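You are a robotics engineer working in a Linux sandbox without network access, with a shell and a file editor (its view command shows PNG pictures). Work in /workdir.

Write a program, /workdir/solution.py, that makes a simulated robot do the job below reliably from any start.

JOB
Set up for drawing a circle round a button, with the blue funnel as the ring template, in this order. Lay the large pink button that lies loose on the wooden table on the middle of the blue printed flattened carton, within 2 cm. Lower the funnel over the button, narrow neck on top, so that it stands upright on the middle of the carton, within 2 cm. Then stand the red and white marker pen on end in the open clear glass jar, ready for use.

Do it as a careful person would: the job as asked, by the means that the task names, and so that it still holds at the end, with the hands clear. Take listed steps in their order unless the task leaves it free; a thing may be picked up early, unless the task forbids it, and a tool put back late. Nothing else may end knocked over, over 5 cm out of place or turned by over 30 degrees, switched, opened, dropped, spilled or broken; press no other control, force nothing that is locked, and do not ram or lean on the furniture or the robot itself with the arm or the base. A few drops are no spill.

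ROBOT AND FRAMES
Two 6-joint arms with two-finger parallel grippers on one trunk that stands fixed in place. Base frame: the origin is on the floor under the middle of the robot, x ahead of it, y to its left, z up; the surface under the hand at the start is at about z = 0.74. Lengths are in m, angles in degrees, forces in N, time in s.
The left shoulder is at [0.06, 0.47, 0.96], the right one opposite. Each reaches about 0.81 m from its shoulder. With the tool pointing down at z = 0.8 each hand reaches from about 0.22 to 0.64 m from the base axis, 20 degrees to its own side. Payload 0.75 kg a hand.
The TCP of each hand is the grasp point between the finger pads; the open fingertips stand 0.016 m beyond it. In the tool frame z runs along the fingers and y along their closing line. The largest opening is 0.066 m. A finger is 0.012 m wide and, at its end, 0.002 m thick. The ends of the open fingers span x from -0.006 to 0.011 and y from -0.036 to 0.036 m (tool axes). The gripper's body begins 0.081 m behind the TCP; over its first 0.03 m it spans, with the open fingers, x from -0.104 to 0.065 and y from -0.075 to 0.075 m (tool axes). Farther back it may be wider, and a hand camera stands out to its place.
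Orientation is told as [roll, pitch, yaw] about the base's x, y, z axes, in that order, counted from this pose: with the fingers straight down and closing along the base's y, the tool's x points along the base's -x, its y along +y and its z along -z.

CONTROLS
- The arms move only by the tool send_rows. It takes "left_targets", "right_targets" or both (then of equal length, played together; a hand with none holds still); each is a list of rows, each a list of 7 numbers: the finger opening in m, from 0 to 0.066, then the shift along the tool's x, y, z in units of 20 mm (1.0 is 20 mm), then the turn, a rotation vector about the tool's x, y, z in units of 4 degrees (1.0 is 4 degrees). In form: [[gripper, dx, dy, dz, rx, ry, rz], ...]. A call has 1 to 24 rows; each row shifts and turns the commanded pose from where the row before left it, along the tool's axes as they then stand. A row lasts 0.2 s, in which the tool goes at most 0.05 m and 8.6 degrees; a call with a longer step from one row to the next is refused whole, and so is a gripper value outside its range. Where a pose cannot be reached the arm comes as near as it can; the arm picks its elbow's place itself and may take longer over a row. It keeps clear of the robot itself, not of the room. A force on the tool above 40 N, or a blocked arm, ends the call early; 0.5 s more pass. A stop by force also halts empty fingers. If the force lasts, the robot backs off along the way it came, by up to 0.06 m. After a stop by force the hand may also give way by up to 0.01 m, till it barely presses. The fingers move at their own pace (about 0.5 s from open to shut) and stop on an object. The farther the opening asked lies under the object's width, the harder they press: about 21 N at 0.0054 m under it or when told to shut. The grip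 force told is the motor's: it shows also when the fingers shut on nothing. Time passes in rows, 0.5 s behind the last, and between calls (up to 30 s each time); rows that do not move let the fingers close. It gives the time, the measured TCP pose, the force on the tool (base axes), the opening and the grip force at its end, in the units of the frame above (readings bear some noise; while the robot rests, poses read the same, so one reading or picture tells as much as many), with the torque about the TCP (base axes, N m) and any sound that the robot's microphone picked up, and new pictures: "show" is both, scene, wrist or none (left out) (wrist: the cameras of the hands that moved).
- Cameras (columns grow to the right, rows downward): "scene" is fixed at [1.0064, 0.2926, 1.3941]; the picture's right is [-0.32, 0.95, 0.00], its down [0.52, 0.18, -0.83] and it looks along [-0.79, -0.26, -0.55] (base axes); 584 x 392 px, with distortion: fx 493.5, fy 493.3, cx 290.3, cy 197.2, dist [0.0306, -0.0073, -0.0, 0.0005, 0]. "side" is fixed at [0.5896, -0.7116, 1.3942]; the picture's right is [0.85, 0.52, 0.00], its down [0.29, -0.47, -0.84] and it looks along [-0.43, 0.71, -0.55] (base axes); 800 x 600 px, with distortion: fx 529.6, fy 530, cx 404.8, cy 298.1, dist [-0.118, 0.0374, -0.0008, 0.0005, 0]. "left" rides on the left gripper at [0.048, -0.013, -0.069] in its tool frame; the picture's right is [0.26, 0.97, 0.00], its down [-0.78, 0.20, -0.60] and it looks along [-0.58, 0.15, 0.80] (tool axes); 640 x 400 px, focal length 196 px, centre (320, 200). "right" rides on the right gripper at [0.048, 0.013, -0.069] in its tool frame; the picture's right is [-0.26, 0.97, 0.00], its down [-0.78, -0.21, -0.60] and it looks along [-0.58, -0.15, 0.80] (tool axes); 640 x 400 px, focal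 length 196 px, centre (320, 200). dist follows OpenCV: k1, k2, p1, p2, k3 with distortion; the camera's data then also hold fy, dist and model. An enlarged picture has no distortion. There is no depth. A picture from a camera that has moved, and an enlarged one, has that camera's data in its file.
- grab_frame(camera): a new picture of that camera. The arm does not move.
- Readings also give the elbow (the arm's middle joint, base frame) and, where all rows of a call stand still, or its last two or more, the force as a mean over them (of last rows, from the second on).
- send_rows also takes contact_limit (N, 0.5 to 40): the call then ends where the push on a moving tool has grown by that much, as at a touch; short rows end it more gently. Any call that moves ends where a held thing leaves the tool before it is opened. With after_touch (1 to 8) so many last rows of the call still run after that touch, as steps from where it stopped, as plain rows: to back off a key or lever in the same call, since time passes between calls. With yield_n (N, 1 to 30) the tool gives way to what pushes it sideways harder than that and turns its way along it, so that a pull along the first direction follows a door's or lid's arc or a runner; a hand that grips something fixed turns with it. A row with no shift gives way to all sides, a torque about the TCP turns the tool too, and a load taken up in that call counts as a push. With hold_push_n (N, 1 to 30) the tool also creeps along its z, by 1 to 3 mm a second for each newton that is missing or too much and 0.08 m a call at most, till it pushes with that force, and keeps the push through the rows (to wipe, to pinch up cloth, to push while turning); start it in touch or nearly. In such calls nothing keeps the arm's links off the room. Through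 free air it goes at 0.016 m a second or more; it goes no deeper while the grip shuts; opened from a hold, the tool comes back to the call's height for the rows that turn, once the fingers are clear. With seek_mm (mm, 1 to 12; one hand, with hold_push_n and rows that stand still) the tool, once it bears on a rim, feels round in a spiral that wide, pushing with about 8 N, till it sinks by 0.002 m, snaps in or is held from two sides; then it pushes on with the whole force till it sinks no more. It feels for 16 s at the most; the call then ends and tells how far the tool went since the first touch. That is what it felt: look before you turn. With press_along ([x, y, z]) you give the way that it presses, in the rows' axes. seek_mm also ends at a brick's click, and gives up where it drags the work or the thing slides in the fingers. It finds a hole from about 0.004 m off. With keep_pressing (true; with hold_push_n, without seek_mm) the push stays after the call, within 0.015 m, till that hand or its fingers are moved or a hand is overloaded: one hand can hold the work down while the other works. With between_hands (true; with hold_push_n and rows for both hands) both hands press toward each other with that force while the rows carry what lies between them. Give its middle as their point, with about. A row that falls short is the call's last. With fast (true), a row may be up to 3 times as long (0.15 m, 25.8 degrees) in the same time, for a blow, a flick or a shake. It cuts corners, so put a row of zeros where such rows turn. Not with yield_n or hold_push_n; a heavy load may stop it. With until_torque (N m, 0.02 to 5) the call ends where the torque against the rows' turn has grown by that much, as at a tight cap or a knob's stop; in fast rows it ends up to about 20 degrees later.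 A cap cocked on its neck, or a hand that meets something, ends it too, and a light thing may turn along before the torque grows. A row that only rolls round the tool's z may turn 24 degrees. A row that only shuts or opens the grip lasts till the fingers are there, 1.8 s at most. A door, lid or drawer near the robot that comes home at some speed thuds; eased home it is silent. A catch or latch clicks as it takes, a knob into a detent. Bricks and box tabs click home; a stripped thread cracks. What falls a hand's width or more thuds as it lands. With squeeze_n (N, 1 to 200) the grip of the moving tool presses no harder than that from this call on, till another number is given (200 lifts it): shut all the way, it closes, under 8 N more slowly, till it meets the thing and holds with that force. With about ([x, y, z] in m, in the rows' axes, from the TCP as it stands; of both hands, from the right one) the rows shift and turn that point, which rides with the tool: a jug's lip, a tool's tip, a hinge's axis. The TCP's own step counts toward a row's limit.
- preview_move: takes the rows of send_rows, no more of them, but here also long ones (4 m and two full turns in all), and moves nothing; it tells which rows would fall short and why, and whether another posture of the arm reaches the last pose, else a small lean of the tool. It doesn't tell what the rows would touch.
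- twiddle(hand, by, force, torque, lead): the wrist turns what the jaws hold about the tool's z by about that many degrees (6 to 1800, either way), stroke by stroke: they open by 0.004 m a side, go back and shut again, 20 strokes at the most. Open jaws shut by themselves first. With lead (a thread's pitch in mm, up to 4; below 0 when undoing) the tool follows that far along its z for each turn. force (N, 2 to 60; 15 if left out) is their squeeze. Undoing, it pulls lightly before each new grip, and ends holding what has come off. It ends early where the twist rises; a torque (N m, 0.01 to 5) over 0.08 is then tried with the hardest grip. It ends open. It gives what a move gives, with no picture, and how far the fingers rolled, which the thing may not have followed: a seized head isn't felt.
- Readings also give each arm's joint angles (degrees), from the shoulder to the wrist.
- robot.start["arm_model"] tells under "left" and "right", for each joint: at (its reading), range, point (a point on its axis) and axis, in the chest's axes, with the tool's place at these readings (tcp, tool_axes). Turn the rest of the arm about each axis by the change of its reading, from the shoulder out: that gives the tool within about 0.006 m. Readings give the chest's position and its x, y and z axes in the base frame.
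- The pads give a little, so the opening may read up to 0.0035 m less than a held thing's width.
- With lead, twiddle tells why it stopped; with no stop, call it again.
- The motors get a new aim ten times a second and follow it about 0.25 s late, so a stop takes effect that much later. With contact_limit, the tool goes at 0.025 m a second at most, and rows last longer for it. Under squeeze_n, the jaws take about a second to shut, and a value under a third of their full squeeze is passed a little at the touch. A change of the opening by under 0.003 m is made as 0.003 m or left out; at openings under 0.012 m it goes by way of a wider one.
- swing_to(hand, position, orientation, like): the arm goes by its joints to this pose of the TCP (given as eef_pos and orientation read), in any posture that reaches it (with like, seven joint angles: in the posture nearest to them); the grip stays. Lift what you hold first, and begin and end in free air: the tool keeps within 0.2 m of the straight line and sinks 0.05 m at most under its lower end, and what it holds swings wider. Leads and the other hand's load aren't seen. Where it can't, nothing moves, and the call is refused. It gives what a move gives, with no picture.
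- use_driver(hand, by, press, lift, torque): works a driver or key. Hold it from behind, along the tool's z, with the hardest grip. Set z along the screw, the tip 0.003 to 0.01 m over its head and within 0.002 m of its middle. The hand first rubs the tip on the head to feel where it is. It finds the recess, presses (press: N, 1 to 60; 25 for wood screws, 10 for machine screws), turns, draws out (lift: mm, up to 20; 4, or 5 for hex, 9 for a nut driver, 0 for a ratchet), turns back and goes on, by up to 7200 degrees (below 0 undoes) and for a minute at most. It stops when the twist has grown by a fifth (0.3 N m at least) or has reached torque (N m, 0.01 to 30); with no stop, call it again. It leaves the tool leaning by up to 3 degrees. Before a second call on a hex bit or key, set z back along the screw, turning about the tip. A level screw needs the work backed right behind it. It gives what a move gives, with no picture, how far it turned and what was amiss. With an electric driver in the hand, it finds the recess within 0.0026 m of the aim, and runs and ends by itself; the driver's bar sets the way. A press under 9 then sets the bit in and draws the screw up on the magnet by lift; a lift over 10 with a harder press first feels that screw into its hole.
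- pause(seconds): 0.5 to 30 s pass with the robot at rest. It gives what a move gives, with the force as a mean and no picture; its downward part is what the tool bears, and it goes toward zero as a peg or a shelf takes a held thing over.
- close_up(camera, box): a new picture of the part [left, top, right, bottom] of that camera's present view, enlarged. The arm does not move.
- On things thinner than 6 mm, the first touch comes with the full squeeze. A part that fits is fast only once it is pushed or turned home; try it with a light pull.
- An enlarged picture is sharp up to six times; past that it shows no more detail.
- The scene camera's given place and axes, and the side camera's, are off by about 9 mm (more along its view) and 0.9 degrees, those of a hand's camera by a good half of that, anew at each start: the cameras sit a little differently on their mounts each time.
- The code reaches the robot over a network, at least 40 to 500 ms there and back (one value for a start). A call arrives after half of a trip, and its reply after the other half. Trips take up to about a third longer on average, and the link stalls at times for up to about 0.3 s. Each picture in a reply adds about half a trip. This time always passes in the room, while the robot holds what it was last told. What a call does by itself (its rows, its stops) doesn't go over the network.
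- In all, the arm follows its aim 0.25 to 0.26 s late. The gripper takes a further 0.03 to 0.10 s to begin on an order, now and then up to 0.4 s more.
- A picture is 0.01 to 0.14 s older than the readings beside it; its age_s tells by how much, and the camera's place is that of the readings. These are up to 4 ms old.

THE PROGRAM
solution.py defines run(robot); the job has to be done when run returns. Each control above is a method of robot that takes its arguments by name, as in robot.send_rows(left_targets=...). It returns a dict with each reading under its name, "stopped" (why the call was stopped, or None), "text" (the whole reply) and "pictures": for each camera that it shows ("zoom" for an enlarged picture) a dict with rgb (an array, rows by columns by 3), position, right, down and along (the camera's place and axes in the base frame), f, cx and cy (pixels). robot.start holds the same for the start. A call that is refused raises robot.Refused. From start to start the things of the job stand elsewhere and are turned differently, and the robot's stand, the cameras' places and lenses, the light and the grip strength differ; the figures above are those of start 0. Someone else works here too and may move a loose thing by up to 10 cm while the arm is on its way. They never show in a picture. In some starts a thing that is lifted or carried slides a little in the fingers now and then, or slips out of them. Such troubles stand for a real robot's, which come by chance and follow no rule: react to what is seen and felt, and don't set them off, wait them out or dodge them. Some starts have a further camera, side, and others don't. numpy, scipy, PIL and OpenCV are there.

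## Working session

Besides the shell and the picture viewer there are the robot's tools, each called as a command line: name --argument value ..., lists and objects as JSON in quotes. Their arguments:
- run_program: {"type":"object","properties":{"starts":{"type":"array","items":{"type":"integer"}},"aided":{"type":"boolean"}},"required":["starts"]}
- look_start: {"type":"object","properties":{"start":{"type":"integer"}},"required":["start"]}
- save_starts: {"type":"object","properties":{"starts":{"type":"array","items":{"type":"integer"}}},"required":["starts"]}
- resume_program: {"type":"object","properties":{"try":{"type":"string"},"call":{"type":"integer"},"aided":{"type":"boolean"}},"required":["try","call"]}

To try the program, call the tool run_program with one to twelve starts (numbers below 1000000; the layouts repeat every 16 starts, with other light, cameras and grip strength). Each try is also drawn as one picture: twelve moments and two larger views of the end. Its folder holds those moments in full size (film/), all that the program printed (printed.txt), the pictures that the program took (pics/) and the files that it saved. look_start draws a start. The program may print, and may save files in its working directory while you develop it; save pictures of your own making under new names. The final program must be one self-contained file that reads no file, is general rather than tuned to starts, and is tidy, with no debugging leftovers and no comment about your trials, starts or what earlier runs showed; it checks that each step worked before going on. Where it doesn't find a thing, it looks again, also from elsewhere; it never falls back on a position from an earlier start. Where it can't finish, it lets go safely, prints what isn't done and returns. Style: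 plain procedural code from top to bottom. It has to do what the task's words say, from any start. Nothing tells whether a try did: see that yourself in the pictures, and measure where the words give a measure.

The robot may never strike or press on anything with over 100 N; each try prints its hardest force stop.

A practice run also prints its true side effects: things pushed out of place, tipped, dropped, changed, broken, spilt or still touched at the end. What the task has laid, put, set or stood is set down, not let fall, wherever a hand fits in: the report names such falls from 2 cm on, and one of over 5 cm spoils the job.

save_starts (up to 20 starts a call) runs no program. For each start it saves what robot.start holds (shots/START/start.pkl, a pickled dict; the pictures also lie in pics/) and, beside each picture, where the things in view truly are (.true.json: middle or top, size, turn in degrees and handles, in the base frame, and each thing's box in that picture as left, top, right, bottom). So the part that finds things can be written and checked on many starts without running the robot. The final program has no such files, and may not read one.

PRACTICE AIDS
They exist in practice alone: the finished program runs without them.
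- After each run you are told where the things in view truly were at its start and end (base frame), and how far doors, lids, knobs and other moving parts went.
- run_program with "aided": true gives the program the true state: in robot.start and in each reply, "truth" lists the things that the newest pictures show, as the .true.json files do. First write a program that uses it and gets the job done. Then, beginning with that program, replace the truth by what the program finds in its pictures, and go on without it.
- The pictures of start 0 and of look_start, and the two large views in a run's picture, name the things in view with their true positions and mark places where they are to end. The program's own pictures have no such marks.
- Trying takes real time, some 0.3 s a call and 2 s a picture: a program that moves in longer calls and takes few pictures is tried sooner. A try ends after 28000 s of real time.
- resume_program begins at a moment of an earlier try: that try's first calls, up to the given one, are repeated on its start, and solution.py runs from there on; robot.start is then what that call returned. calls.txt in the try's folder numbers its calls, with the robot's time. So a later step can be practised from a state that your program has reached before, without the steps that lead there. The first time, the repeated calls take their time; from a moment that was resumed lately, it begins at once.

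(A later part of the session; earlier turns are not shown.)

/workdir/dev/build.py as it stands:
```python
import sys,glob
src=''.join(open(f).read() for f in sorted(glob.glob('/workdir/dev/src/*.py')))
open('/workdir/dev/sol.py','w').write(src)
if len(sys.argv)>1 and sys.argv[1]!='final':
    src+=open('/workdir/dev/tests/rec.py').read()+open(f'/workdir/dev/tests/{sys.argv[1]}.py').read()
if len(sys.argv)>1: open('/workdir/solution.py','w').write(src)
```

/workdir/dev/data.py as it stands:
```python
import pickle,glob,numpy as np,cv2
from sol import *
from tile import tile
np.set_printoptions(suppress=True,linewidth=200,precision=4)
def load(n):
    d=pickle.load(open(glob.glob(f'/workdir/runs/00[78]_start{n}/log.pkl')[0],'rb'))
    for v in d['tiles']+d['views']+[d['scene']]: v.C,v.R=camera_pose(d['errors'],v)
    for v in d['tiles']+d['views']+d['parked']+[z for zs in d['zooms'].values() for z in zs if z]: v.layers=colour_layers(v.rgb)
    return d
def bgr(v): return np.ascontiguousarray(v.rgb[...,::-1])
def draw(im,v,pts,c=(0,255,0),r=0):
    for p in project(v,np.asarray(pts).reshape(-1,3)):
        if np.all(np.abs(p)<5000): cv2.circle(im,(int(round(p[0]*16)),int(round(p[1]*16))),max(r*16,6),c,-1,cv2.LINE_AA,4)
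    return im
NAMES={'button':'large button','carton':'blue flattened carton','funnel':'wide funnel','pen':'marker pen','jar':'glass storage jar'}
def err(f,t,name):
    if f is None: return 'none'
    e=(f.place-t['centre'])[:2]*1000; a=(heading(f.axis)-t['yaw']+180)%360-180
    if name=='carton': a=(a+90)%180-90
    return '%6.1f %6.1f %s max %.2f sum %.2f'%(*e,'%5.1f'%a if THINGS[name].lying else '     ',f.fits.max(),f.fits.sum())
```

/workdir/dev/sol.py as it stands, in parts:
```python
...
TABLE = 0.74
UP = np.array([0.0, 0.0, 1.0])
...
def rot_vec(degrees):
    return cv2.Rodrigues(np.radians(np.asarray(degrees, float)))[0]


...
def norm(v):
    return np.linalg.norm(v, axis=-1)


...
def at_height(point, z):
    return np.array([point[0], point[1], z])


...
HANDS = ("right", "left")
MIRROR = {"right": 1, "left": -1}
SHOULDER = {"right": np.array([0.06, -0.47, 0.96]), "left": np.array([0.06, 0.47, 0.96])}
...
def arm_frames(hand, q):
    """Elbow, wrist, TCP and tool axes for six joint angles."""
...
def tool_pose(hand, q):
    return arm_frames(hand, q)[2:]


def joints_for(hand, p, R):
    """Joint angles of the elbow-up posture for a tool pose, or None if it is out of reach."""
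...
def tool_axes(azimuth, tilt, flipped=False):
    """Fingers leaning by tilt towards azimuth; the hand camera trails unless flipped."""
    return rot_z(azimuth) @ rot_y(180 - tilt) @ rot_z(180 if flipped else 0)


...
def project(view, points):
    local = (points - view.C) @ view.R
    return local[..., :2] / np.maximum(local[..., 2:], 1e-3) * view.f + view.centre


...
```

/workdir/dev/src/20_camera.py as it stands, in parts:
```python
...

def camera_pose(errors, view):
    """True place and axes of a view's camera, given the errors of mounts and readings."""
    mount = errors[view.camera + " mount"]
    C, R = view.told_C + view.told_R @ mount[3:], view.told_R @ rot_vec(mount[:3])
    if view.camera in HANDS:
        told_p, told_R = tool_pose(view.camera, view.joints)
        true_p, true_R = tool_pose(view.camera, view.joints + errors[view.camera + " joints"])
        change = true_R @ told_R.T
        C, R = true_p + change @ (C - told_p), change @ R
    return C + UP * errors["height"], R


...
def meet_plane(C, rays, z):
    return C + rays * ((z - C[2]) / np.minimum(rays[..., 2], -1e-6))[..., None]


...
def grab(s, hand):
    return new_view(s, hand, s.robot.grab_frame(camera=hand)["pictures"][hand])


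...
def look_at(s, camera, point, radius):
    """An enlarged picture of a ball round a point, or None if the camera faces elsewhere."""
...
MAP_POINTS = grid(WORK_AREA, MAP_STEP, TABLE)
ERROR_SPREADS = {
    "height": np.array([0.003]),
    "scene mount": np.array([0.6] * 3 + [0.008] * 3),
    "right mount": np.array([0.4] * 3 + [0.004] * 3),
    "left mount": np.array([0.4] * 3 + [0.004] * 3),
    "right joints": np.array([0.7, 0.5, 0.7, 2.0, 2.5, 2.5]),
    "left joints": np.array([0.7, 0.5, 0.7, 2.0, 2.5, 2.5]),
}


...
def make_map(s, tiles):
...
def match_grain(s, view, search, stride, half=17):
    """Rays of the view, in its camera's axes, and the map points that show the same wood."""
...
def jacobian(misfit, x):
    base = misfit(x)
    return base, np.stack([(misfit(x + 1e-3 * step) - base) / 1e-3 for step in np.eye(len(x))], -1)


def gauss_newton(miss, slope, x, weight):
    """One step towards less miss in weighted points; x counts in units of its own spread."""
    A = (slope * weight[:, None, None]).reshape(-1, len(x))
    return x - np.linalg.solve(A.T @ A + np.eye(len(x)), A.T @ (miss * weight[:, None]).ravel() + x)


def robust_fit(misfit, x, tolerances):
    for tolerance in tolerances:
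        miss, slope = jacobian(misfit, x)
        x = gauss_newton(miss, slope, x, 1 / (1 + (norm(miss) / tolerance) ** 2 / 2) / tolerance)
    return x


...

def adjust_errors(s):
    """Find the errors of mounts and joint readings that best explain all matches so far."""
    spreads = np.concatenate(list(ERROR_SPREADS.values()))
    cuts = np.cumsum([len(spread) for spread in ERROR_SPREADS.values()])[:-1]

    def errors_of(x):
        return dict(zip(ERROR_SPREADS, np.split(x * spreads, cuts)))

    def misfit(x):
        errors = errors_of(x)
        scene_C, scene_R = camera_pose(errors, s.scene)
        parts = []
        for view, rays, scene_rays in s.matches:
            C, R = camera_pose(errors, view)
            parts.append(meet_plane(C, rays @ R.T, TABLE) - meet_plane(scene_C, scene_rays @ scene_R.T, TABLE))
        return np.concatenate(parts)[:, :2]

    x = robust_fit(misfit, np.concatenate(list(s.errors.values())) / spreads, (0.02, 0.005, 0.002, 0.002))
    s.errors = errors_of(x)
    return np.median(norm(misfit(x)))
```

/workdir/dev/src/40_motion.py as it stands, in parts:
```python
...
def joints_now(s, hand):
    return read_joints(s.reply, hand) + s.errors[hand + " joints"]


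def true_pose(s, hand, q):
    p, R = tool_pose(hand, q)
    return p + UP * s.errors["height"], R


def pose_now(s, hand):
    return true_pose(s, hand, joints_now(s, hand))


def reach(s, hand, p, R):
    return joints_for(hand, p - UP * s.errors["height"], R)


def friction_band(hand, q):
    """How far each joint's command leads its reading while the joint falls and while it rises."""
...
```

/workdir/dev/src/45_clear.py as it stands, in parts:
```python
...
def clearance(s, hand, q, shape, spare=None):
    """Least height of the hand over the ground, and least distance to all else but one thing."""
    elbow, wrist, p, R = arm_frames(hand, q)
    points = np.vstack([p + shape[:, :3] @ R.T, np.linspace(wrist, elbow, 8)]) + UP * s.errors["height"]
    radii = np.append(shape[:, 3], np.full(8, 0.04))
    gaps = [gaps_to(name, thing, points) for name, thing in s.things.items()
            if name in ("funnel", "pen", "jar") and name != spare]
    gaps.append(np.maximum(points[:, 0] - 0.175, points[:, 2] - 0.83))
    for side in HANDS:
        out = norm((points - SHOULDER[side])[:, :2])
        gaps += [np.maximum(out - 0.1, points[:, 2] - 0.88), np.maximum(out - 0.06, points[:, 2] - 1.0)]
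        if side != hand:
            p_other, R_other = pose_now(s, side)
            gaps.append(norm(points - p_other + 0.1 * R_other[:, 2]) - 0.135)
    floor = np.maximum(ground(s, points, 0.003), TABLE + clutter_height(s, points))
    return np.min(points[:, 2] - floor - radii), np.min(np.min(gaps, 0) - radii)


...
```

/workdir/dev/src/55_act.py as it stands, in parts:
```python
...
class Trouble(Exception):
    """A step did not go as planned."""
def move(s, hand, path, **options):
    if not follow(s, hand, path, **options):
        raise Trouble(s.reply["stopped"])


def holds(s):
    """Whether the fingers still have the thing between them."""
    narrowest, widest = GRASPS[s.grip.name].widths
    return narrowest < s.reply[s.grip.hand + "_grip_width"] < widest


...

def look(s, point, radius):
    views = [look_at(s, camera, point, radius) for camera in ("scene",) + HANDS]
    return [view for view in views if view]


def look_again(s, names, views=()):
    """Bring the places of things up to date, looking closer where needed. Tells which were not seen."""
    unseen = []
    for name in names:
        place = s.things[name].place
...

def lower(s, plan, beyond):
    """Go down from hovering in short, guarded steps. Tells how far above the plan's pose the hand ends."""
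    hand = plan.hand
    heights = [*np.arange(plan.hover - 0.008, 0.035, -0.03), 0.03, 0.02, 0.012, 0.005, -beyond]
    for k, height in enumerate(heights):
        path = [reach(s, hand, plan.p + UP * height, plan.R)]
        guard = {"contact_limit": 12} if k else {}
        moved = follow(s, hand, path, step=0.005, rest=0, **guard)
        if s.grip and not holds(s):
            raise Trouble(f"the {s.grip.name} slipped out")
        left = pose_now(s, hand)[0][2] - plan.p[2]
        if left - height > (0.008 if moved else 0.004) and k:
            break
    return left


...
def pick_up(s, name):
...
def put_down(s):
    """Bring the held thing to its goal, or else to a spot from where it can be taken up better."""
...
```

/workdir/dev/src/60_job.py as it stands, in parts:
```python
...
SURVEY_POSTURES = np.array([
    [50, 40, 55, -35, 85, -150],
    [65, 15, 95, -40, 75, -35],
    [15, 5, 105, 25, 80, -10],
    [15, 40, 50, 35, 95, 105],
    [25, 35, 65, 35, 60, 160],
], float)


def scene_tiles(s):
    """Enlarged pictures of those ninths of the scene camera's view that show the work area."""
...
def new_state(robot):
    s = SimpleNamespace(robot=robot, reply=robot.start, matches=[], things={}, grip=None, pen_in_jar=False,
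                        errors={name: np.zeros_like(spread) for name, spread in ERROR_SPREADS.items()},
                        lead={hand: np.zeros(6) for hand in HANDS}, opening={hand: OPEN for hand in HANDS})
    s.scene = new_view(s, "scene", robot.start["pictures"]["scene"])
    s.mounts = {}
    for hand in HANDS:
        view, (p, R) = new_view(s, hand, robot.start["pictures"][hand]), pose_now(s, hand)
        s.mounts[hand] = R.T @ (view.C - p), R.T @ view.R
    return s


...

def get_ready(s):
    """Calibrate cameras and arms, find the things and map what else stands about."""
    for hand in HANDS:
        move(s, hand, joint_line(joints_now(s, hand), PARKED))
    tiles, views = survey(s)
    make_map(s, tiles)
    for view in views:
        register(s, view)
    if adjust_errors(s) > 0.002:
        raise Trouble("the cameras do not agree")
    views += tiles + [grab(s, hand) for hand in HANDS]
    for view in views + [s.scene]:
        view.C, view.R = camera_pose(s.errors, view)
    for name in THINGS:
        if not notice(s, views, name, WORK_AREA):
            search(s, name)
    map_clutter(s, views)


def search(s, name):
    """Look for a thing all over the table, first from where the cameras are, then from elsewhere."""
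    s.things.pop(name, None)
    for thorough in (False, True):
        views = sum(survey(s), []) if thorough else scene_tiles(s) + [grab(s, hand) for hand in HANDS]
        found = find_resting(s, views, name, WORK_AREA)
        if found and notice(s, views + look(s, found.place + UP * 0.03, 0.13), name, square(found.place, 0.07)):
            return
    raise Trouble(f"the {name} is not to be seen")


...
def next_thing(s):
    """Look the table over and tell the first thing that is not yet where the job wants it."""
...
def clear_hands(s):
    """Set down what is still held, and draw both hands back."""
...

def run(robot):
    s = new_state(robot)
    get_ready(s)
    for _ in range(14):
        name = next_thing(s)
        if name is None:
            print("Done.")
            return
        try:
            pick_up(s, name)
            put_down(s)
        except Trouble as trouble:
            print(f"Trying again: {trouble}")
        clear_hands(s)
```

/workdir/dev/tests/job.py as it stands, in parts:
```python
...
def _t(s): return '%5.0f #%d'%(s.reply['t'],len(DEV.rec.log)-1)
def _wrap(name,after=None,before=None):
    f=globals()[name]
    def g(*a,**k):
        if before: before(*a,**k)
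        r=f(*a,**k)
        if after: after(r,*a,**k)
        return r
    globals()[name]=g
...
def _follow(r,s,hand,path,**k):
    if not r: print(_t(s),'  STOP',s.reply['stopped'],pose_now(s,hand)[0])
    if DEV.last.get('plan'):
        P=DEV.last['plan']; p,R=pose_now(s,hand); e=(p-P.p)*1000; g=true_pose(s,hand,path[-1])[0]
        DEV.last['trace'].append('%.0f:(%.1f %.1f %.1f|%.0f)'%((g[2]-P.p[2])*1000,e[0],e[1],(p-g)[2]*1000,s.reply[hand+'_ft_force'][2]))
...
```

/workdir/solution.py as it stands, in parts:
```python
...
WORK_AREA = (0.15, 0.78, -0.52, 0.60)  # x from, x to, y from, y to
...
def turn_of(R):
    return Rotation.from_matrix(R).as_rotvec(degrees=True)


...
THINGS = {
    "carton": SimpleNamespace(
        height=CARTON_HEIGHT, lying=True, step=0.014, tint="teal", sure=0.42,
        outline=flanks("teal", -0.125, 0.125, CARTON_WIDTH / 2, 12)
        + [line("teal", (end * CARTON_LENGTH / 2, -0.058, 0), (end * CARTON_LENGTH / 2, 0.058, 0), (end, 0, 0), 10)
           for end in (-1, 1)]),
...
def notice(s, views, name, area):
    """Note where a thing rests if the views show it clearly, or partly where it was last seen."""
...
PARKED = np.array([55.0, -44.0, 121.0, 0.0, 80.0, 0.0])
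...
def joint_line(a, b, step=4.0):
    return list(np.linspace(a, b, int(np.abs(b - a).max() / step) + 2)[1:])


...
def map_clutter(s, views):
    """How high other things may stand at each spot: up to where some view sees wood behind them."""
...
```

```bash
cd /workdir/dev
python3 - <<'E'
import re
def sub(f,a,b,n=1):
    t=open('src/'+f).read(); assert t.count(a)>=1,(f,a); open('src/'+f,'w').write(t.replace(a,b))
sub('20_camera.py','''def camera_pose(errors, view):
    """True place and axes of a view's camera, given the errors of mounts and readings."""
    mount = errors[view.camera + " mount"]
    C, R = view.told_C + view.told_R @ mount[3:], view.told_R @ rot_vec(mount[:3])
    if view.camera in HANDS:
        told_p, told_R = tool_pose(view.camera, view.joints)
        true_p, true_R = tool_pose(view.camera, view.joints + errors[view.camera + " joints"])
        change = true_R @ told_R.T
        C, R = true_p + change @ (C - told_p), change @ R
    return C + UP * errors["height"], R
''','''def true_pose(errors, hand, q):
    """Where the tool is at true joint angles, with the arm's base standing as it does."""
    base = errors[hand + " base"]
    (p, R), lean = tool_pose(hand, q), rot_vec(base[:3])
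    return SHOULDER[hand] + base[3:] + lean @ (p - SHOULDER[hand]), lean @ R


def camera_pose(errors, view):
    """True place and axes of a view's camera, given the errors of mounts and readings."""
    mount = errors[view.camera + " mount"]
    C, R = view.told_C + view.told_R @ mount[3:], view.told_R @ rot_vec(mount[:3])
    if view.camera not in HANDS:
        return C, R
    told_p, told_R = tool_pose(view.camera, view.joints)
    true_p, true_R = true_pose(errors, view.camera, view.joints + errors[view.camera + " joints"])
    change = true_R @ told_R.T
    return true_p + change @ (C - told_p), change @ R
''')
sub('20_camera.py','''ERROR_SPREADS = {
    "height": np.array([0.003]),
    "scene mount": np.array([0.6] * 3 + [0.008] * 3),
    "right mount": np.array([0.4] * 3 + [0.004] * 3),
    "left mount": np.array([0.4] * 3 + [0.004] * 3),
    "right joints": np.array([0.7, 0.5, 0.7, 2.0, 2.5, 2.5]),
    "left joints": np.array([0.7, 0.5, 0.7, 2.0, 2.5, 2.5]),
}
''','''# Mounts and bases err by a turn and a shift, the joints' readings by an offset each.
ERROR_SPREADS = {"scene mount": np.array([0.6] * 3 + [0.008] * 3)} | {
    f"{hand} {part}": np.array(spread) for hand in HANDS for part, spread in (
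        ("mount", [0.4] * 3 + [0.005] * 3),
        ("base", [0.4] * 3 + [0.007, 0.005, 0.003]),
        ("joints", [1.5, 0.5, 0.7, 3.5, 2.5, 1.5]))}
''')
sub('40_motion.py','''def true_pose(s, hand, q):
    p, R = tool_pose(hand, q)
    return p + UP * s.errors["height"], R


def pose_now(s, hand):
    return true_pose(s, hand, joints_now(s, hand))


def reach(s, hand, p, R):
    return joints_for(hand, p - UP * s.errors["height"], R)
''','''def pose_now(s, hand):
    return true_pose(s.errors, hand, joints_now(s, hand))


def reach(s, hand, p, R):
    base = s.errors[hand + " base"]
    lean = rot_vec(-base[:3])
    return joints_for(hand, SHOULDER[hand] + lean @ (p - SHOULDER[hand] - base[3:]), lean @ R)
''')
sub('45_clear.py','''    elbow, wrist, p, R = arm_frames(hand, q)
    points = np.vstack([p + shape[:, :3] @ R.T, np.linspace(wrist, elbow, 8)]) + UP * s.errors["height"]
''','''    p, R = true_pose(s.errors, hand, q)
    points = np.vstack([p + shape[:, :3] @ R.T, np.linspace(*arm_frames(hand, q)[:2], 8)])
''')
sub('45_clear.py','true_pose(s, hand, q)','true_pose(s.errors, hand, q)')
E
sed -i 's/true_pose(s,hand,path\[-1\])/true_pose(s.errors,hand,path[-1])/; s/ height %.1f.%(r,len(s.matches),s.errors\[.height.\]\[0\]\*1000)/'"'"'%(r,len(s.matches))/' tests/job.py; grep -n misfit tests/job.py; python3 build.py
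cat > k4.py <<'E'
from data import *
np.set_printoptions(precision=2,suppress=True,linewidth=200)
D=pickle.load(open('k1.pkl','rb'))
spreads=np.concatenate(list(ERROR_SPREADS.values())); cuts=np.cumsum([len(v) for v in ERROR_SPREADS.values()])[:-1]
E=lambda x:dict(zip(ERROR_SPREADS,np.split(x*spreads,cuts)))
rng=np.random.default_rng(0)
WORK=[]
for h in HANDS:
    while sum(w[0]==h for w in WORK)<15:
        p=np.array([rng.uniform(.25,.62),-MIRROR[h]*rng.uniform(-.05,.4),rng.choice([.76,.76,.88])]); R=tool_axes(rng.uniform(0,360),rng.uniform(0,45),rng.random()<.3)
        q=joints_for(h,p,R)
        if q is not None: WORK.append((h,q))
def tcp(d,x):
    e=E(x); sC,sR=camera_pose(e,d['scene']); o=[]
    for h,q in WORK:
        p=true_pose(e,h,q+e[h+' joints'])[0]; p0=tool_pose(h,q)[0]
        ray=(at_height(p0,TABLE)-d['scene'].told_C)@d['scene'].told_R
        o.append(p-meet_plane(sC,ray@sR.T,TABLE))
    return np.array(o)
def mis(d,x,m):
    e=E(x); sC,sR=camera_pose(e,d['scene']); v,rays,sr=m; C,R=camera_pose(e,v)
    return (meet_plane(C,rays@R.T,TABLE)-meet_plane(sC,sr@sR.T,TABLE))[:,:2]
INFO={}
for n,d in D.items():
    x=np.zeros(len(spreads)); G=jacobian(lambda x:tcp(d,x),x)[1].reshape(-1,len(x))
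    I=[(lambda A:A.T@A)(jacobian(lambda x:mis(d,x,m),x)[1].reshape(-1,len(x))/.002) for m in d['matches']]
    assert len(I)==52
    INFO[n]=G,[I[k]+I[k+26] for k in range(26)]
def var(S): return np.mean([np.sqrt(np.trace(G@np.linalg.solve(np.eye(len(spreads))+sum(I[k] for k in S),G.T))/30)*1000 for G,I in INFO.values()])
def fit(d,S):
    s=SimpleNamespace(errors=E(np.zeros(len(spreads))),scene=d['scene'],matches=[d['matches'][k+o] for k in S for o in (0,26)])
    adjust_errors(s); return np.concatenate(list(s.errors.values()))/spreads
full={n:fit(d,range(26)) for n,d in D.items()}
def real(S):
    o=''
    for n,d in D.items():
        x=fit(d,S); e=(tcp(d,x)-tcp(d,full[n]))*1000
        per=np.array([norm(mis(d,x,m).mean(0)) for m in d['matches']])*1000
        o+=' | xy %.1f z %.1f max %.1f park %.1f %.1f'%(np.sqrt((e[:,:2]**2).sum(1).mean()),np.sqrt((e[:,2]**2).mean()),norm(e).max(),per[25],per[51])
    return o
for S in ([18,0,6,14,21,25],):
    print(S,var(S),real(S))
    while len(S)<12:
        k=min((k for k in range(26) if k not in S),key=lambda k:var(S+[k])); S=S+[k]
        print(k,np.round(D[17]['matches'][k][0].joints),'%.2f'%var(S),real(S),flush=True)
print(var(range(26)))
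E
OMP_NUM_THREADS=1 python3 k4.py
```

```text
32:_wrap('adjust_errors',lambda r,s: print('misfit %.4f matches %d'%(r,len(s.matches))))
[18, 0, 6, 14, 21, 25] 1.0062069192326266  | xy 0.7 z 1.0 max 2.0 park 0.5 0.2 | xy 1.1 z 1.0 max 2.6 park 0.2 10.3 | xy 1.6 z 0.8 max 4.2 park 0.9 0.4 | xy 0.4 z 0.3 max 1.0 park 0.5 0.1
16 [  28.  -42.  130.  -12.   58. -125.] 0.77  | xy 1.0 z 1.3 max 2.6 park 0.5 0.3 | xy 1.8 z 0.8 max 4.0 park 0.3 11.9 | xy 1.9 z 1.3 max 4.9 park 1.2 0.5 | xy 0.6 z 0.5 max 1.6 park 0.5 0.1
8 [ -6. -14.  96.  40.  90. -44.] 0.66  | xy 0.8 z 1.0 max 2.1 park 0.8 0.3 | xy 1.6 z 0.6 max 3.7 park 0.4 12.8 | xy 1.5 z 0.9 max 2.9 park 1.1 0.6 | xy 0.5 z 0.4 max 1.1 park 0.6 0.1
20 [ 37.  46.  43. -28.  98. -59.] 0.58  | xy 0.3 z 0.6 max 1.3 park 1.3 0.4 | xy 1.4 z 0.4 max 3.2 park 0.4 12.3 | xy 1.1 z 0.6 max 2.5 park 1.4 0.9 | xy 0.3 z 0.3 max 0.6 park 0.8 0.1
22 [35. 43. 50.  0. 62. -0.] 0.52  | xy 0.2 z 0.5 max 0.7 park 1.5 0.4 | xy 1.4 z 0.4 max 3.1 park 0.4 12.1 | xy 0.8 z 0.4 max 2.0 park 2.4 1.0 | xy 0.3 z 0.2 max 0.5 park 0.8 0.1
11 [ -3.  43.  47.  22. 104.  24.] 0.48  | xy 0.2 z 0.4 max 0.7 park 1.5 0.4 | xy 1.4 z 0.3 max 3.1 park 0.4 11.7 | xy 0.8 z 0.4 max 1.9 park 2.5 1.0 | xy 0.3 z 0.2 max 0.5 park 0.7 0.1
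1 [ 70. -35. 130. -21.  44. -20.] 0.46  | xy 0.2 z 0.4 max 0.5 park 1.8 0.2 | xy 1.3 z 0.4 max 2.9 park 0.3 10.9 | xy 0.6 z 0.3 max 1.4 park 4.1 1.0 | xy 0.2 z 0.1 max 0.4 park 0.8 0.1
0.3334349434646673
```

```bash
cd /workdir/dev; cat > k5.py <<'E'
exec(open('k4.py').read().split("INFO={}")[0])
from scipy.optimize import least_squares
def fit(d,S):
    s=SimpleNamespace(errors=E(np.zeros(len(spreads))),scene=d['scene'],matches=[d['matches'][k+o] for k in S for o in (0,26)])
    adjust_errors(s); return np.concatenate(list(s.errors.values()))/spreads
for n in (18,22):
    d=D[n]; x=fit(d,range(25)); e=E(x); sC,sR=camera_pose(e,d['scene'])
    print(n,{k:v.round(4) for k,v in e.items()})
    for m in d['matches'][26 if n==18 else 0:52 if n==18 else 26]:
        v,rays,sr=m; pts=meet_plane(sC,sr@sR.T,TABLE); C,R=camera_pose(e,v)
        f=lambda y:((meet_plane(C+y[3:]*.01,rays@(rot_vec(y[:3])@R).T,TABLE)-pts)[:,:2]/.0005).ravel()
        y=least_squares(f,np.zeros(6)).x
        print(np.round(v.joints).astype(int),'mean',mis(d,x,m).mean(0)*1000,'rot',y[:3],'mm',y[3:]*10,'res %.2f'%(np.sqrt((f(y)**2).mean())*.5),'pts',pts.mean(0)[:2],pts.std(0)[:2])
E
OMP_NUM_THREADS=1 python3 k5.py
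```

```text
18 {'scene mount': array([-0.18,  0.8 ,  0.51,  0.  ,  0.  , -0.01]), 'right mount': array([ 0.57, -0.16, -0.18,  0.  ,  0.  , -0.  ]), 'right base': array([-0.09,  0.22,  0.02,  0.01,  0.  , -0.  ]), 'right joints': array([ 0.28, -0.12, -0.14, -0.96,  0.29, -0.78]), 'left mount': array([-0.54, -0.31, -0.01, -0.  , -0.01, -0.  ]), 'left base': array([-0.  , -0.24, -0.12, -0.01, -0.  ,  0.  ]), 'left joints': array([ 1.75,  0.54, -0.33, -6.21, -3.91, -1.96])}
[ 63 -10 116 -40  67   6] mean [ 0.93 -2.08] rot [-0.11  0.03  0.21] mm [-0.35  1.62 -0.52] res 0.50 pts [0.54 0.21] [0.13 0.11]
[ 70 -35 130 -21  44 -20] mean [0.2 3.2] rot [-0.43  0.01 -0.09] mm [-0.68  2.03 -1.21] res 0.61 pts [ 0.44 -0.14] [0.13 0.1 ]
[ 42 -20 132  -2  29  32] mean [2.15 2.35] rot [-0.22  0.16 -0.13] mm [-0.11  0.16 -0.11] res 0.42 pts [0.55 0.16] [0.1  0.24]
[ 26 -15 111   8  60  90] mean [-0.14  0.85] rot [-0.23  0.09 -0.05] mm [ 1.05  1.13 -0.61] res 0.41 pts [0.45 0.33] [0.14 0.12]
[ 12  10  85   9 100  83] mean [-0.26 -0.02] rot [0.   0.06 0.05] mm [ 0.79  0.01 -0.18] res 0.29 pts [0.45 0.41] [0.16 0.1 ]
[41 22 77 30 75 65] mean [-1.1  -0.17] rot [-0.06  0.08 -0.1 ] mm [ 1.85  0.89 -0.17] res 0.49 pts [ 0.47 -0.01] [0.12 0.24]
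[ 12  10 107  34  52  48] mean [-0.19 -0.46] rot [-0.06  0.04 -0.07] mm [0.34 0.88 0.05] res 0.42 pts [0.51 0.34] [0.12 0.1 ]
[-10 -11 121  37  73  53] mean [0.01 0.44] rot [-0.3   0.15  0.01] mm [0.95 1.47 0.12] res 0.37 pts [0.45 0.37] [0.14 0.13]
[ -6 -14  96  40  90 -44] mean [ 0.44 -0.3 ] rot [ 0.09 -0.02  0.03] mm [-0.91 -0.92  0.5 ] res 0.64 pts [ 0.51 -0.04] [0.12 0.28]
[ 19  19  84  38  84 -61] mean [-0.09 -0.24] rot [0.09 0.01 0.02] mm [-0.06  0.66  1.34] res 0.40 pts [ 0.44 -0.07] [0.1  0.15]
[ 13 -20  70  20 109 -39] mean [-0.72  1.54] rot [-0.01 -0.16  0.03] mm [-1.27 -1.34 -0.34] res 0.53 pts [0.47 0.01] [0.12 0.27]
[ -3  43  46  22 104  24] mean [ 0.74 -1.39] rot [-0.02  0.31 -0.32] mm [1.18 1.26 0.79] res 0.24 pts [0.51 0.4 ] [0.1  0.09]
[ 60  28  52 -11  92  18] mean [-0.48 -1.43] rot [ 0.14 -0.07  0.1 ] mm [-0.31 -0.47 -0.17] res 0.38 pts [ 0.52 -0.01] [0.14 0.28]
[ 44   4  56  -3 109  51] mean [0.1  0.39] rot [-0.06  0.04 -0.05] mm [0.23 0.51 0.27] res 0.41 pts [0.52 0.15] [0.13 0.28]
[ 12  36  56  10 108 145] mean [ 0.25 -1.18] rot [-0.03  0.26 -0.07] mm [ 1.76  0.99 -0.09] res 0.37 pts [0.36 0.35] [0.1  0.13]
[ 21 -18 143  10  21 128] mean [-0.01  1.36] rot [-0.55 -0.05 -0.16] mm [-0.14  2.27 -0.49] res 0.30 pts [0.43 0.37] [0.16 0.12]
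[  27  -42  130  -11   57 -126] mean [-2.57  2.92] rot [-0.3  -0.41 -0.01] mm [-1.04  0.19 -1.47] res 0.47 pts [0.5  0.31] [0.12 0.21]
[  60  -17   99  -21   78 -100] mean [0.53 0.37] rot [-0.09 -0.05  0.07] mm [-1.09  0.34 -0.83] res 0.49 pts [0.46 0.06] [0.11 0.31]
[  51   32   60    4   74 -146] mean [-0.66 -1.22] rot [-0.02  0.1  -0.  ] mm [ 1.27  1.37 -0.19] res 0.45 pts [ 0.42 -0.17] [0.08 0.23]
[   5    9   43    6  116 -142] mean [ 1.64 -0.58] rot [ 0.03  0.11 -0.11] mm [ 0.08  0.1  -0.05] res 0.54 pts [0.49 0.19] [0.17 0.3 ]
[ 37  45  43 -28  98 -59] mean [-0.16  0.19] rot [0.05 0.04 0.05] mm [ 0.46 -0.64 -0.16] res 0.38 pts [0.57 0.2 ] [0.11 0.2 ]
[  35    6  108   31   50 -158] mean [ 0.04 -0.03] rot [-0.19  0.1  -0.03] mm [ 0.6   1.89 -0.35] res 0.29 pts [ 0.41 -0.11] [0.09 0.15]
[35 42 52  0 61 -1] mean [0.26 0.04] rot [ 0.06  0.07 -0.03] mm [0.08 0.09 0.76] res 0.28 pts [ 0.58 -0.15] [0.06 0.15]
[25 45 45  0 75  0] mean [0.39 0.82] rot [ 0.01  0.04 -0.22] mm [-0.07  0.05  0.91] res 0.50 pts [0.65 0.08] [0.05 0.21]
[50 36 50  0 76  0] mean [-0.32 -0.6 ] rot [0.18 0.1  0.01] mm [ 0.83 -0.73  0.78] res 0.34 pts [ 0.48 -0.19] [0.12 0.17]
[ 57 -45 121  -1  80   2] mean [-0.21  8.72] rot [-0.66 -0.1  -0.09] mm [-0.54 -2.24 -1.49] res 0.46 pts [0.49 0.21] [0.16 0.2 ]
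22 {'scene mount': array([-0.28,  0.41, -0.18, -0.  ,  0.  ,  0.  ]), 'right mount': array([-0.1 , -0.09,  0.01, -0.01,  0.  ,  0.01]), 'right base': array([ 0.38,  0.43, -0.09,  0.01, -0.  ,  0.  ]), 'right joints': array([-1.31,  0.14, -0.83,  4.02,  3.74, -0.41]), 'left mount': array([-0.34,  0.16,  0.04,  0.01, -0.  ,  0.  ]), 'left base': array([ 0.4 ,  0.31, -0.08, -0.01,  0.  ,  0.  ]), 'left joints': array([ 1.13, -0.05, -0.37, -3.15, -1.73,  0.88])}
[ 63 -10 116 -41  67   7] mean [1.38 2.7 ] rot [-0.09  0.11 -0.13] mm [ 0.71 -0.47 -1.33] res 0.35 pts [ 0.55 -0.13] [0.11 0.19]
[ 69 -35 130 -20  44 -21] mean [ 1.44 -1.42] rot [0.31 0.12 0.14] mm [ 0.54 -1.51 -1.62] res 0.40 pts [0.44 0.11] [0.13 0.15]
[ 43 -20 132  -2  29  34] mean [ 0.19 -1.6 ] rot [0.25 0.02 0.13] mm [ 0.02 -0.96 -0.42] res 0.44 pts [ 0.53 -0.05] [0.09 0.16]
[ 26 -15 111   8  59  90] mean [ 0.09 -0.25] rot [0.23 0.16 0.03] mm [ 1.36 -1.43 -0.23] res 0.36 pts [ 0.52 -0.23] [0.14 0.09]
[ 12  10  85   9 100  83] mean [-0.11 -0.37] rot [ 0.5   0.12 -0.2 ] mm [ 0.82 -2.79 -1.01] res 0.32 pts [ 0.45 -0.3 ] [0.13 0.07]
[41 22 77 30 75 65] mean [-0.32  0.21] rot [0.09 0.26 0.15] mm [ 2.91 -1.14 -0.44] res 0.49 pts [0.53 0.04] [0.11 0.24]
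[ 12  10 107  35  51  48] mean [-0.1   0.36] rot [0.25 0.21 0.06] mm [ 1.37 -1.75 -0.14] res 0.38 pts [ 0.49 -0.24] [0.13 0.11]
[-10 -11 121  38  73  54] mean [ 0.51 -0.22] rot [ 0.19  0.1  -0.08] mm [ 0.2  -0.24 -1.71] res 0.36 pts [ 0.46 -0.21] [0.12 0.1 ]
[ -6 -14  96  40  90 -44] mean [0.55 0.12] rot [ 0.04 -0.02 -0.03] mm [-0.8  -0.16 -0.66] res 0.37 pts [ 0.51 -0.  ] [0.11 0.24]
[ 19  19  84  38  85 -61] mean [-0.03  0.18] rot [ 0.03 -0.01  0.11] mm [ 0.45 -1.04  0.46] res 0.29 pts [0.48 0.  ] [0.12 0.16]
[ 13 -20  71  19 108 -39] mean [ 0.44 -2.17] rot [ 0.13 -0.    0.02] mm [-0.76 -0.19  0.14] res 0.48 pts [ 0.51 -0.05] [0.12 0.28]
[ -3  42  47  22 104  24] mean [0.95 0.69] rot [-0.11  0.2   0.25] mm [ 1.09 -0.29  1.03] res 0.30 pts [ 0.54 -0.26] [0.09 0.14]
[ 60  28  50 -12  93  18] mean [-0.52  0.82] rot [-0.11  0.14 -0.03] mm [1.61 0.33 0.47] res 0.39 pts [ 0.53 -0.02] [0.1  0.24]
[ 44   4  57  -3 109  51] mean [ 0.28 -0.28] rot [0.01 0.09 0.02] mm [ 1.06  0.57 -0.72] res 0.53 pts [0.53 0.04] [0.11 0.3 ]
[ 12  36  57  10 108 145] mean [-0.14  0.67] rot [ 0.43  0.36 -0.13] mm [ 1.93 -3.44 -1.6 ] res 0.51 pts [ 0.38 -0.32] [0.09 0.09]
[ 21 -18 143  10  21 128] mean [ 0.17 -1.35] rot [ 0.72 -0.36  0.08] mm [-1.63 -2.28 -2.08] res 0.32 pts [ 0.44 -0.27] [0.12 0.1 ]
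[  27  -42  130  -12   57 -125] mean [-1.5  -1.35] rot [ 0.28 -0.25 -0.14] mm [-1.49 -0.72 -1.74] res 0.35 pts [ 0.5  -0.16] [0.14 0.14]
[  60  -17   99  -20   78 -100] mean [0.4  0.24] rot [ 0.11 -0.22  0.03] mm [-1.82 -1.28 -2.14] res 0.50 pts [0.51 0.03] [0.12 0.27]
[  51   32   60    4   74 -146] mean [-0.62  0.33] rot [ 0.1  -0.07  0.04] mm [ 0.63 -1.61  0.32] res 0.37 pts [0.36 0.21] [0.07 0.23]
[   5   10   42    6  116 -143] mean [1.   0.14] rot [ 0.01 -0.08  0.06] mm [-1.38 -0.42 -0.05] res 0.45 pts [ 0.56 -0.04] [0.11 0.27]
[ 37  46  43 -28  99 -59] mean [-0.33  0.01] rot [-0.09 -0.03  0.12] mm [0.41 0.53 0.33] res 0.32 pts [ 0.54 -0.12] [0.1  0.18]
[  35    6  108   31   49 -158] mean [-0.37  0.65] rot [ 0.1  -0.08 -0.05] mm [-0.29 -1.81 -0.02] res 0.37 pts [0.4  0.09] [0.08 0.16]
[35 42 52  0 61  0] mean [-0.77 -0.14] rot [-0.03  0.03  0.14] mm [ 1.19 -0.1   0.43] res 0.49 pts [0.61 0.01] [0.07 0.14]
[25 46 44  0 76  0] mean [-0.48  0.15] rot [-0.05 -0.08  0.17] mm [ 0.21 -0.25  0.58] res 0.34 pts [ 0.63 -0.15] [0.05 0.16]
[50 35 52  0 74  0] mean [-0.62  0.69] rot [-0.1   0.01  0.02] mm [0.67 0.06 0.38] res 0.36 pts [0.53 0.13] [0.15 0.23]
[ 57 -45 122  -1  79   2] mean [-0.94 -5.73] rot [ 0.56 -0.02  0.06] mm [ 0.7   0.   -2.21] res 0.47 pts [ 0.47 -0.09] [0.12 0.22]
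```

```bash
cd /workdir/dev; cat > k6.py <<'E'
exec(open('k4.py').read().split("INFO={}")[0])
def fit(d,S):
    s=SimpleNamespace(errors=E(np.zeros(len(spreads))),scene=d['scene'],matches=[d['matches'][k+o] for k in S for o in (0,26)])
    adjust_errors(s); return s.errors
rows=[]
for n,d in D.items():
    raw=pickle.load(open(f'/workdir/runs/010_start{n}/log.pkl','rb'))
    es=[fit(d,S) for S in (range(25),[18,0,6,14,21,8,20,22],[18,0,6,14,21])]
    row=[]
    for h in HANDS:
        print(n,h,*[e[h+' mount']*[1,1,1,1000,1000,1000] for e in es])
        v=raw['views'][6 if h=='right' else 32]
        im=cv2.resize(bgr(v),None,fx=8,fy=8,interpolation=cv2.INTER_CUBIC)
        for side in (-1,1):
            for e,c in zip(es[:2],((0,255,0),(0,0,255))):
                v.C,v.R=camera_pose(e,v); p,R=true_pose(e,h,v.joints+e[h+' joints'])
                px=(project(v,p+np.array([[-.002,side*.033,.016],[.008,side*.033,.016],[.008,side*.035,.016]])@R.T)+.5)*8-.5
                for u in px: cv2.circle(im,tuple(int(a) for a in u),3,c,-1)
            u=px.mean(0).astype(int); row.append(im[u[1]-140:u[1]+140,u[0]-140:u[0]+140].copy())
    rows.append(np.hstack(row))
cv2.imwrite('t.png',np.vstack(rows))
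E
OMP_NUM_THREADS=1 python3 k6.py
```

```text
17 right [-0.48  0.03  0.02  2.21 -1.6   0.22] [-0.43 -0.02  0.03  2.36 -0.85 -0.12] [-0.39 -0.05  0.    2.68 -1.01  0.12]
17 left [ 0.11  0.05 -0.07  2.09  1.16 -3.83] [ 0.12  0.02 -0.05  2.08  1.24 -3.85] [ 0.06  0.   -0.05  2.29  0.48 -3.97]
18 right [ 0.57 -0.16 -0.18  0.52  2.59 -1.19] [ 0.56 -0.18 -0.2   0.56  2.38 -1.02] [ 0.6  -0.18 -0.19  0.49  2.36 -0.68]
18 left [-0.54 -0.31 -0.01 -2.45 -7.36 -1.3 ] [-0.5  -0.24 -0.02 -2.91 -6.46 -1.99] [-0.55 -0.32 -0.04 -2.56 -6.69 -2.28]
22 right [-0.1  -0.09  0.01 -7.32  4.51  5.12] [-0.02 -0.13 -0.09 -6.56  5.39  4.9 ] [-0.   -0.11 -0.08 -6.5   5.08  5.18]
22 left [-0.34  0.16  0.04  6.33 -3.32  4.78] [-0.31  0.2   0.02  6.16 -2.96  4.59] [-0.31  0.14 -0.01  6.54 -2.45  4.4 ]
25 right [ 0.11  0.11 -0.01  2.04 -1.98 -2.21] [ 0.16  0.1  -0.06  2.18 -1.46 -2.29] [ 0.17  0.11 -0.03  2.06 -1.38 -2.17]
25 left [  0.24   0.29   0.11   0.65  -5.79 -12.16] [  0.24   0.29   0.14   0.43  -5.56 -12.1 ] [  0.23   0.26   0.12   0.61  -5.89 -11.97]
```

View /workdir/dev/t.png

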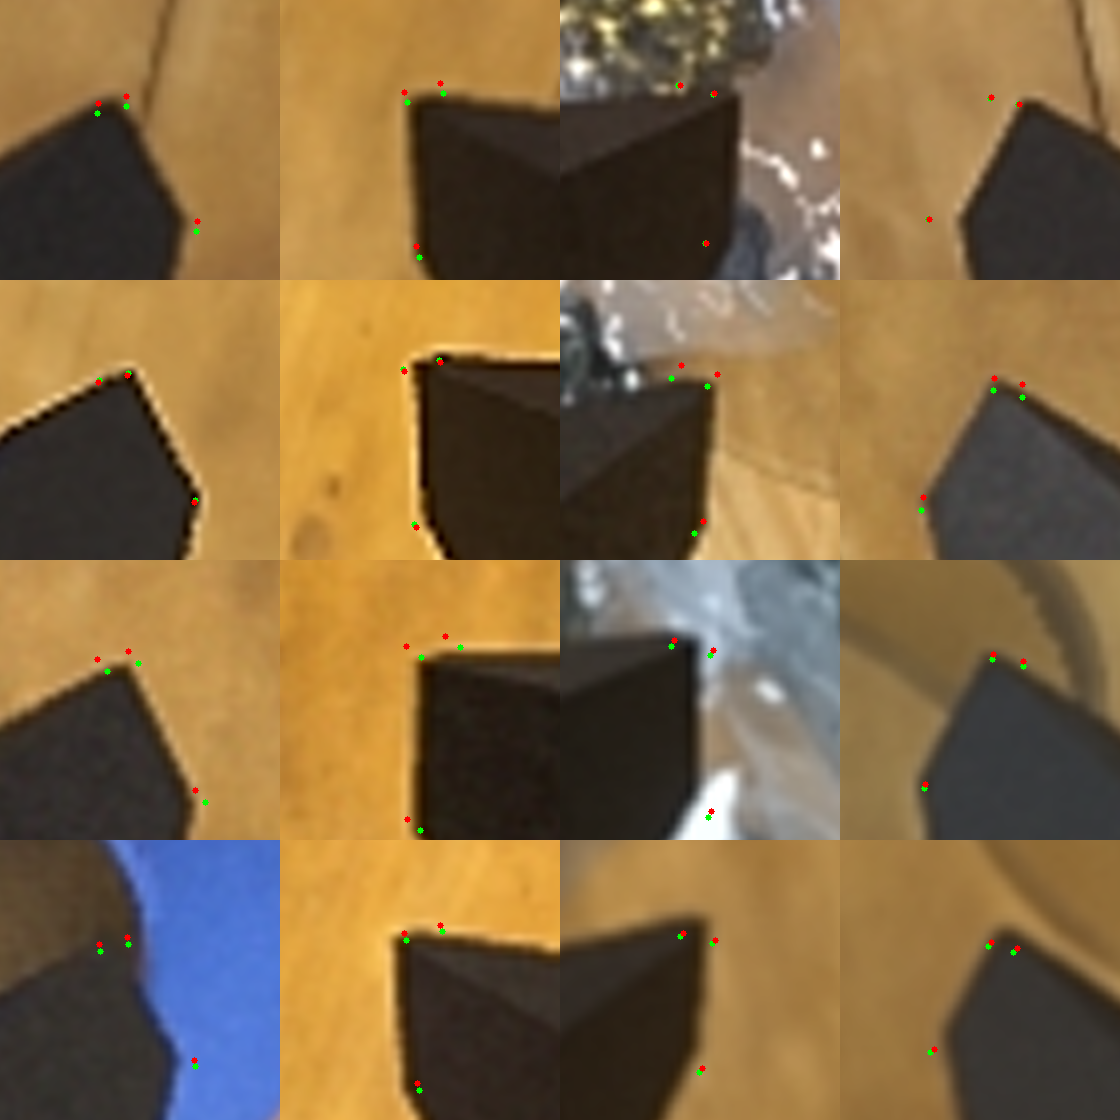

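```bash
cd /workdir/dev; cat > ed.py <<'E'
def sub(f,a,b):
    f='/workdir/dev/'+(f if '/' in f else 'src/'+f)
    t=open(f).read(); assert t.count(a)==1,(f,t.count(a),a); open(f,'w').write(t.replace(a,b))
def fn(f,name,new):
    import re
    f='/workdir/dev/src/'+f; t=open(f).read()
    m=re.search(r'^def '+name+r'\(.*?(?=\n\n\n|\n?\Z)',t,re.S|re.M); assert m,name
    if new: open(f,'w').write(t[:m.start()]+new.strip('\n')+t[m.end():])
    else: open(f,'w').write(t[:m.start()-3]+t[m.end():])
E
python3 - <<'E'
from ed import *
fn('20_camera.py','register','''
def register(s, view, play):
    """Move a hand camera's view, by about play degrees, till it agrees with the map. Tells the matches."""
    random = np.random.default_rng(0)
    trial = SimpleNamespace(**vars(view))
    for search, stride, tolerance in ((int(5 + 12 * play), 16, 0.003), (8, 12, 0.0015), (4, 12, 0.001)):
        rays, points = match_grain(s, trial, search, stride)
        if len(rays) < 15:
            return None

        def pose(x):
            return trial.C + 0.005 * play * x[3:], rot_vec(play * x[:3]) @ trial.R

        def misfit(x):
            C, R = pose(x)
            return (meet_plane(C, rays @ R.T, TABLE) - points)[:, :2]

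        x = np.zeros(6)
        miss, slope = jacobian(misfit, x)
        picks = [random.choice(len(rays), 3, replace=False) for _ in range(200)]
        guesses = [gauss_newton(miss[k], slope[k], x, np.full(3, 1 / tolerance)) for k in picks]
        x = max(guesses, key=lambda guess: np.sum(norm(miss + slope @ guess) < 2 * tolerance))
        x = robust_fit(misfit, x, [tolerance] * 5)
        good = np.flatnonzero(norm(misfit(x)) < 2 * tolerance)
        trial.C, trial.R = pose(x)
    if len(good) < max(25, len(rays) / 2):
        return None
    view.C, view.R = trial.C, trial.R
    good = random.permutation(good)[:40]
    return view, rays[good], (points[good] - s.map.C) @ s.map.R
''')
sub('20_camera.py','def adjust_errors(s):\n    """Find the errors of mounts and joint readings that best explain all matches so far."""','def adjust_errors(s, matches):\n    """Find the errors that best explain the matches. Tells the misfit that remains."""')
sub('20_camera.py','in s.matches:','in matches:')
sub('20_camera.py','''    x = robust_fit(misfit, np.concatenate(list(s.errors.values())) / spreads, (0.02, 0.005, 0.002, 0.002))
    s.errors = errors_of(x)
    return np.median(norm(misfit(x)))
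''','''    x = robust_fit(misfit, np.zeros(len(spreads)), (0.02, 0.005, 0.002, 0.002))
    s.errors, s.calibrated = errors_of(x), errors_of(x)
    return np.median(norm(misfit(x)))


def anchor(s, hand):
    """A hand camera's view. Where it shows enough wood, the arm's place is corrected to agree with it."""
    base = s.errors[hand + " base"] = s.calibrated[hand + " base"]
    view = grab(s, hand)
    C, R = view.C, view.R
    if register(s, view, 0.5):
        change = view.R @ R.T
        shoulder = view.C + change @ (SHOULDER[hand] + base[3:] - C)
        s.errors[hand + " base"] = np.append(turn_of(change @ rot_vec(base[:3])), shoulder - SHOULDER[hand])
    return view
''')
fn('55_act.py','look','''
def look(s, point, radius):
    """Views of a ball round a point from all cameras, enlarged for those that are far from it."""
    views = [look_at(s, "scene", point, radius)]
    for hand in HANDS:
        view = anchor(s, hand)
        views.append(view if norm(point - view.C) < 0.15 + radius else look_at(s, hand, point, radius))
    return [view for view in views if view]
''')
fn('55_act.py','lower','''
def lower(s, plan, beyond):
    """Go down from hovering in short steps till the hand is held up. Tells how far above the pose it ends."""
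    for height in [*np.arange(plan.hover - 0.01, 0.035, -0.015), 0.03, 0.02, 0.012, 0.005, -beyond]:
        move(s, plan.hand, [reach(s, plan.hand, plan.p + UP * height, plan.R)], step=0.006, rest=0)
        if s.grip and not holds(s):
            raise Trouble(f"the {s.grip.name} slipped out")
        left = pose_now(s, plan.hand)[0][2] - plan.p[2]
        if left - height > 0.009 and height < plan.hover - 0.015:
            break
    return left
''')
sub('60_job.py','''    [25, 35, 65, 35, 60, 160],
''','''    [25, 35, 65, 35, 60, 160],
    [35, 42, 52, 0, 60, 0],
    [-6, -14, 96, 40, 90, -44],
''')
sub('60_job.py','matches=[], ','')
fn('60_job.py','survey','''
def survey(s, take_view):
    """Views from both hands in their survey postures."""
    views = []
    for hand in HANDS:
        for q in SURVEY_POSTURES:
            move(s, hand, joint_line(joints_now(s, hand), q), rest=2)
            views.append(take_view(s, hand))
        move(s, hand, joint_line(joints_now(s, hand), PARKED))
    return views
''')
fn('60_job.py','get_ready','''
def get_ready(s):
    """Calibrate cameras and arms, find the things and map what else stands about."""
    for hand in HANDS:
        move(s, hand, joint_line(joints_now(s, hand), PARKED))
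    tiles, views = scene_tiles(s), survey(s, grab)
    make_map(s, tiles)
    matches = [match for match in (register(s, view, 3.0) for view in views) if match]
    if len(matches) < 0.7 * len(views) or adjust_errors(s, matches) > 0.002:
        raise Trouble("the cameras do not agree")
    for view in tiles + views + [s.scene]:
        view.C, view.R = camera_pose(s.errors, view)
    make_map(s, tiles)
    views += tiles + [anchor(s, hand) for hand in HANDS]
    for name in THINGS:
        if not notice(s, views, name, WORK_AREA):
            search(s, name)
    map_clutter(s, views)
''')
sub('60_job.py','views = sum(survey(s), []) if thorough else scene_tiles(s) + [grab(s, hand) for hand in HANDS]','views = scene_tiles(s) + (survey(s, anchor) if thorough else [anchor(s, hand) for hand in HANDS])')
fn('60_job.py','run','''
def run(robot):
    s = new_state(robot)
    get_ready(s)
    for _ in range(10):
        try:
            clear_hands(s)
            name = next_thing(s)
            if name is None:
                print("Done.")
                return
            pick_up(s, name)
            put_down(s)
        except Trouble as trouble:
            print(f"Trying again: {trouble}")
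''')
sub('tests/job.py',"_wrap('adjust_errors',lambda r,s: print('misfit %.4f matches %d'%(r,len(s.matches))))","""_wrap('adjust_errors',lambda r,s,m: print('misfit %.4f matches %d'%(r,len(m)),*[s.errors[h+' joints'].round(1) for h in HANDS]))
def _anchor(r,s,h):
    q=joints_now(s,h); (p,R),(p0,R0)=true_pose(s.errors,h,q),true_pose(s.calibrated,h,q)
    if p[2]<1.07: print(_t(s),'  anchor',h,'z %.2f'%p[2],((p-p0)*1000).round(1),turn_of(R@R0.T).round(2))
_wrap('anchor',_anchor)""")
E
python3 build.py job; cd ..; python3 -c "import ast;ast.parse(open('solution.py').read())"
```

```text
(no output)
```

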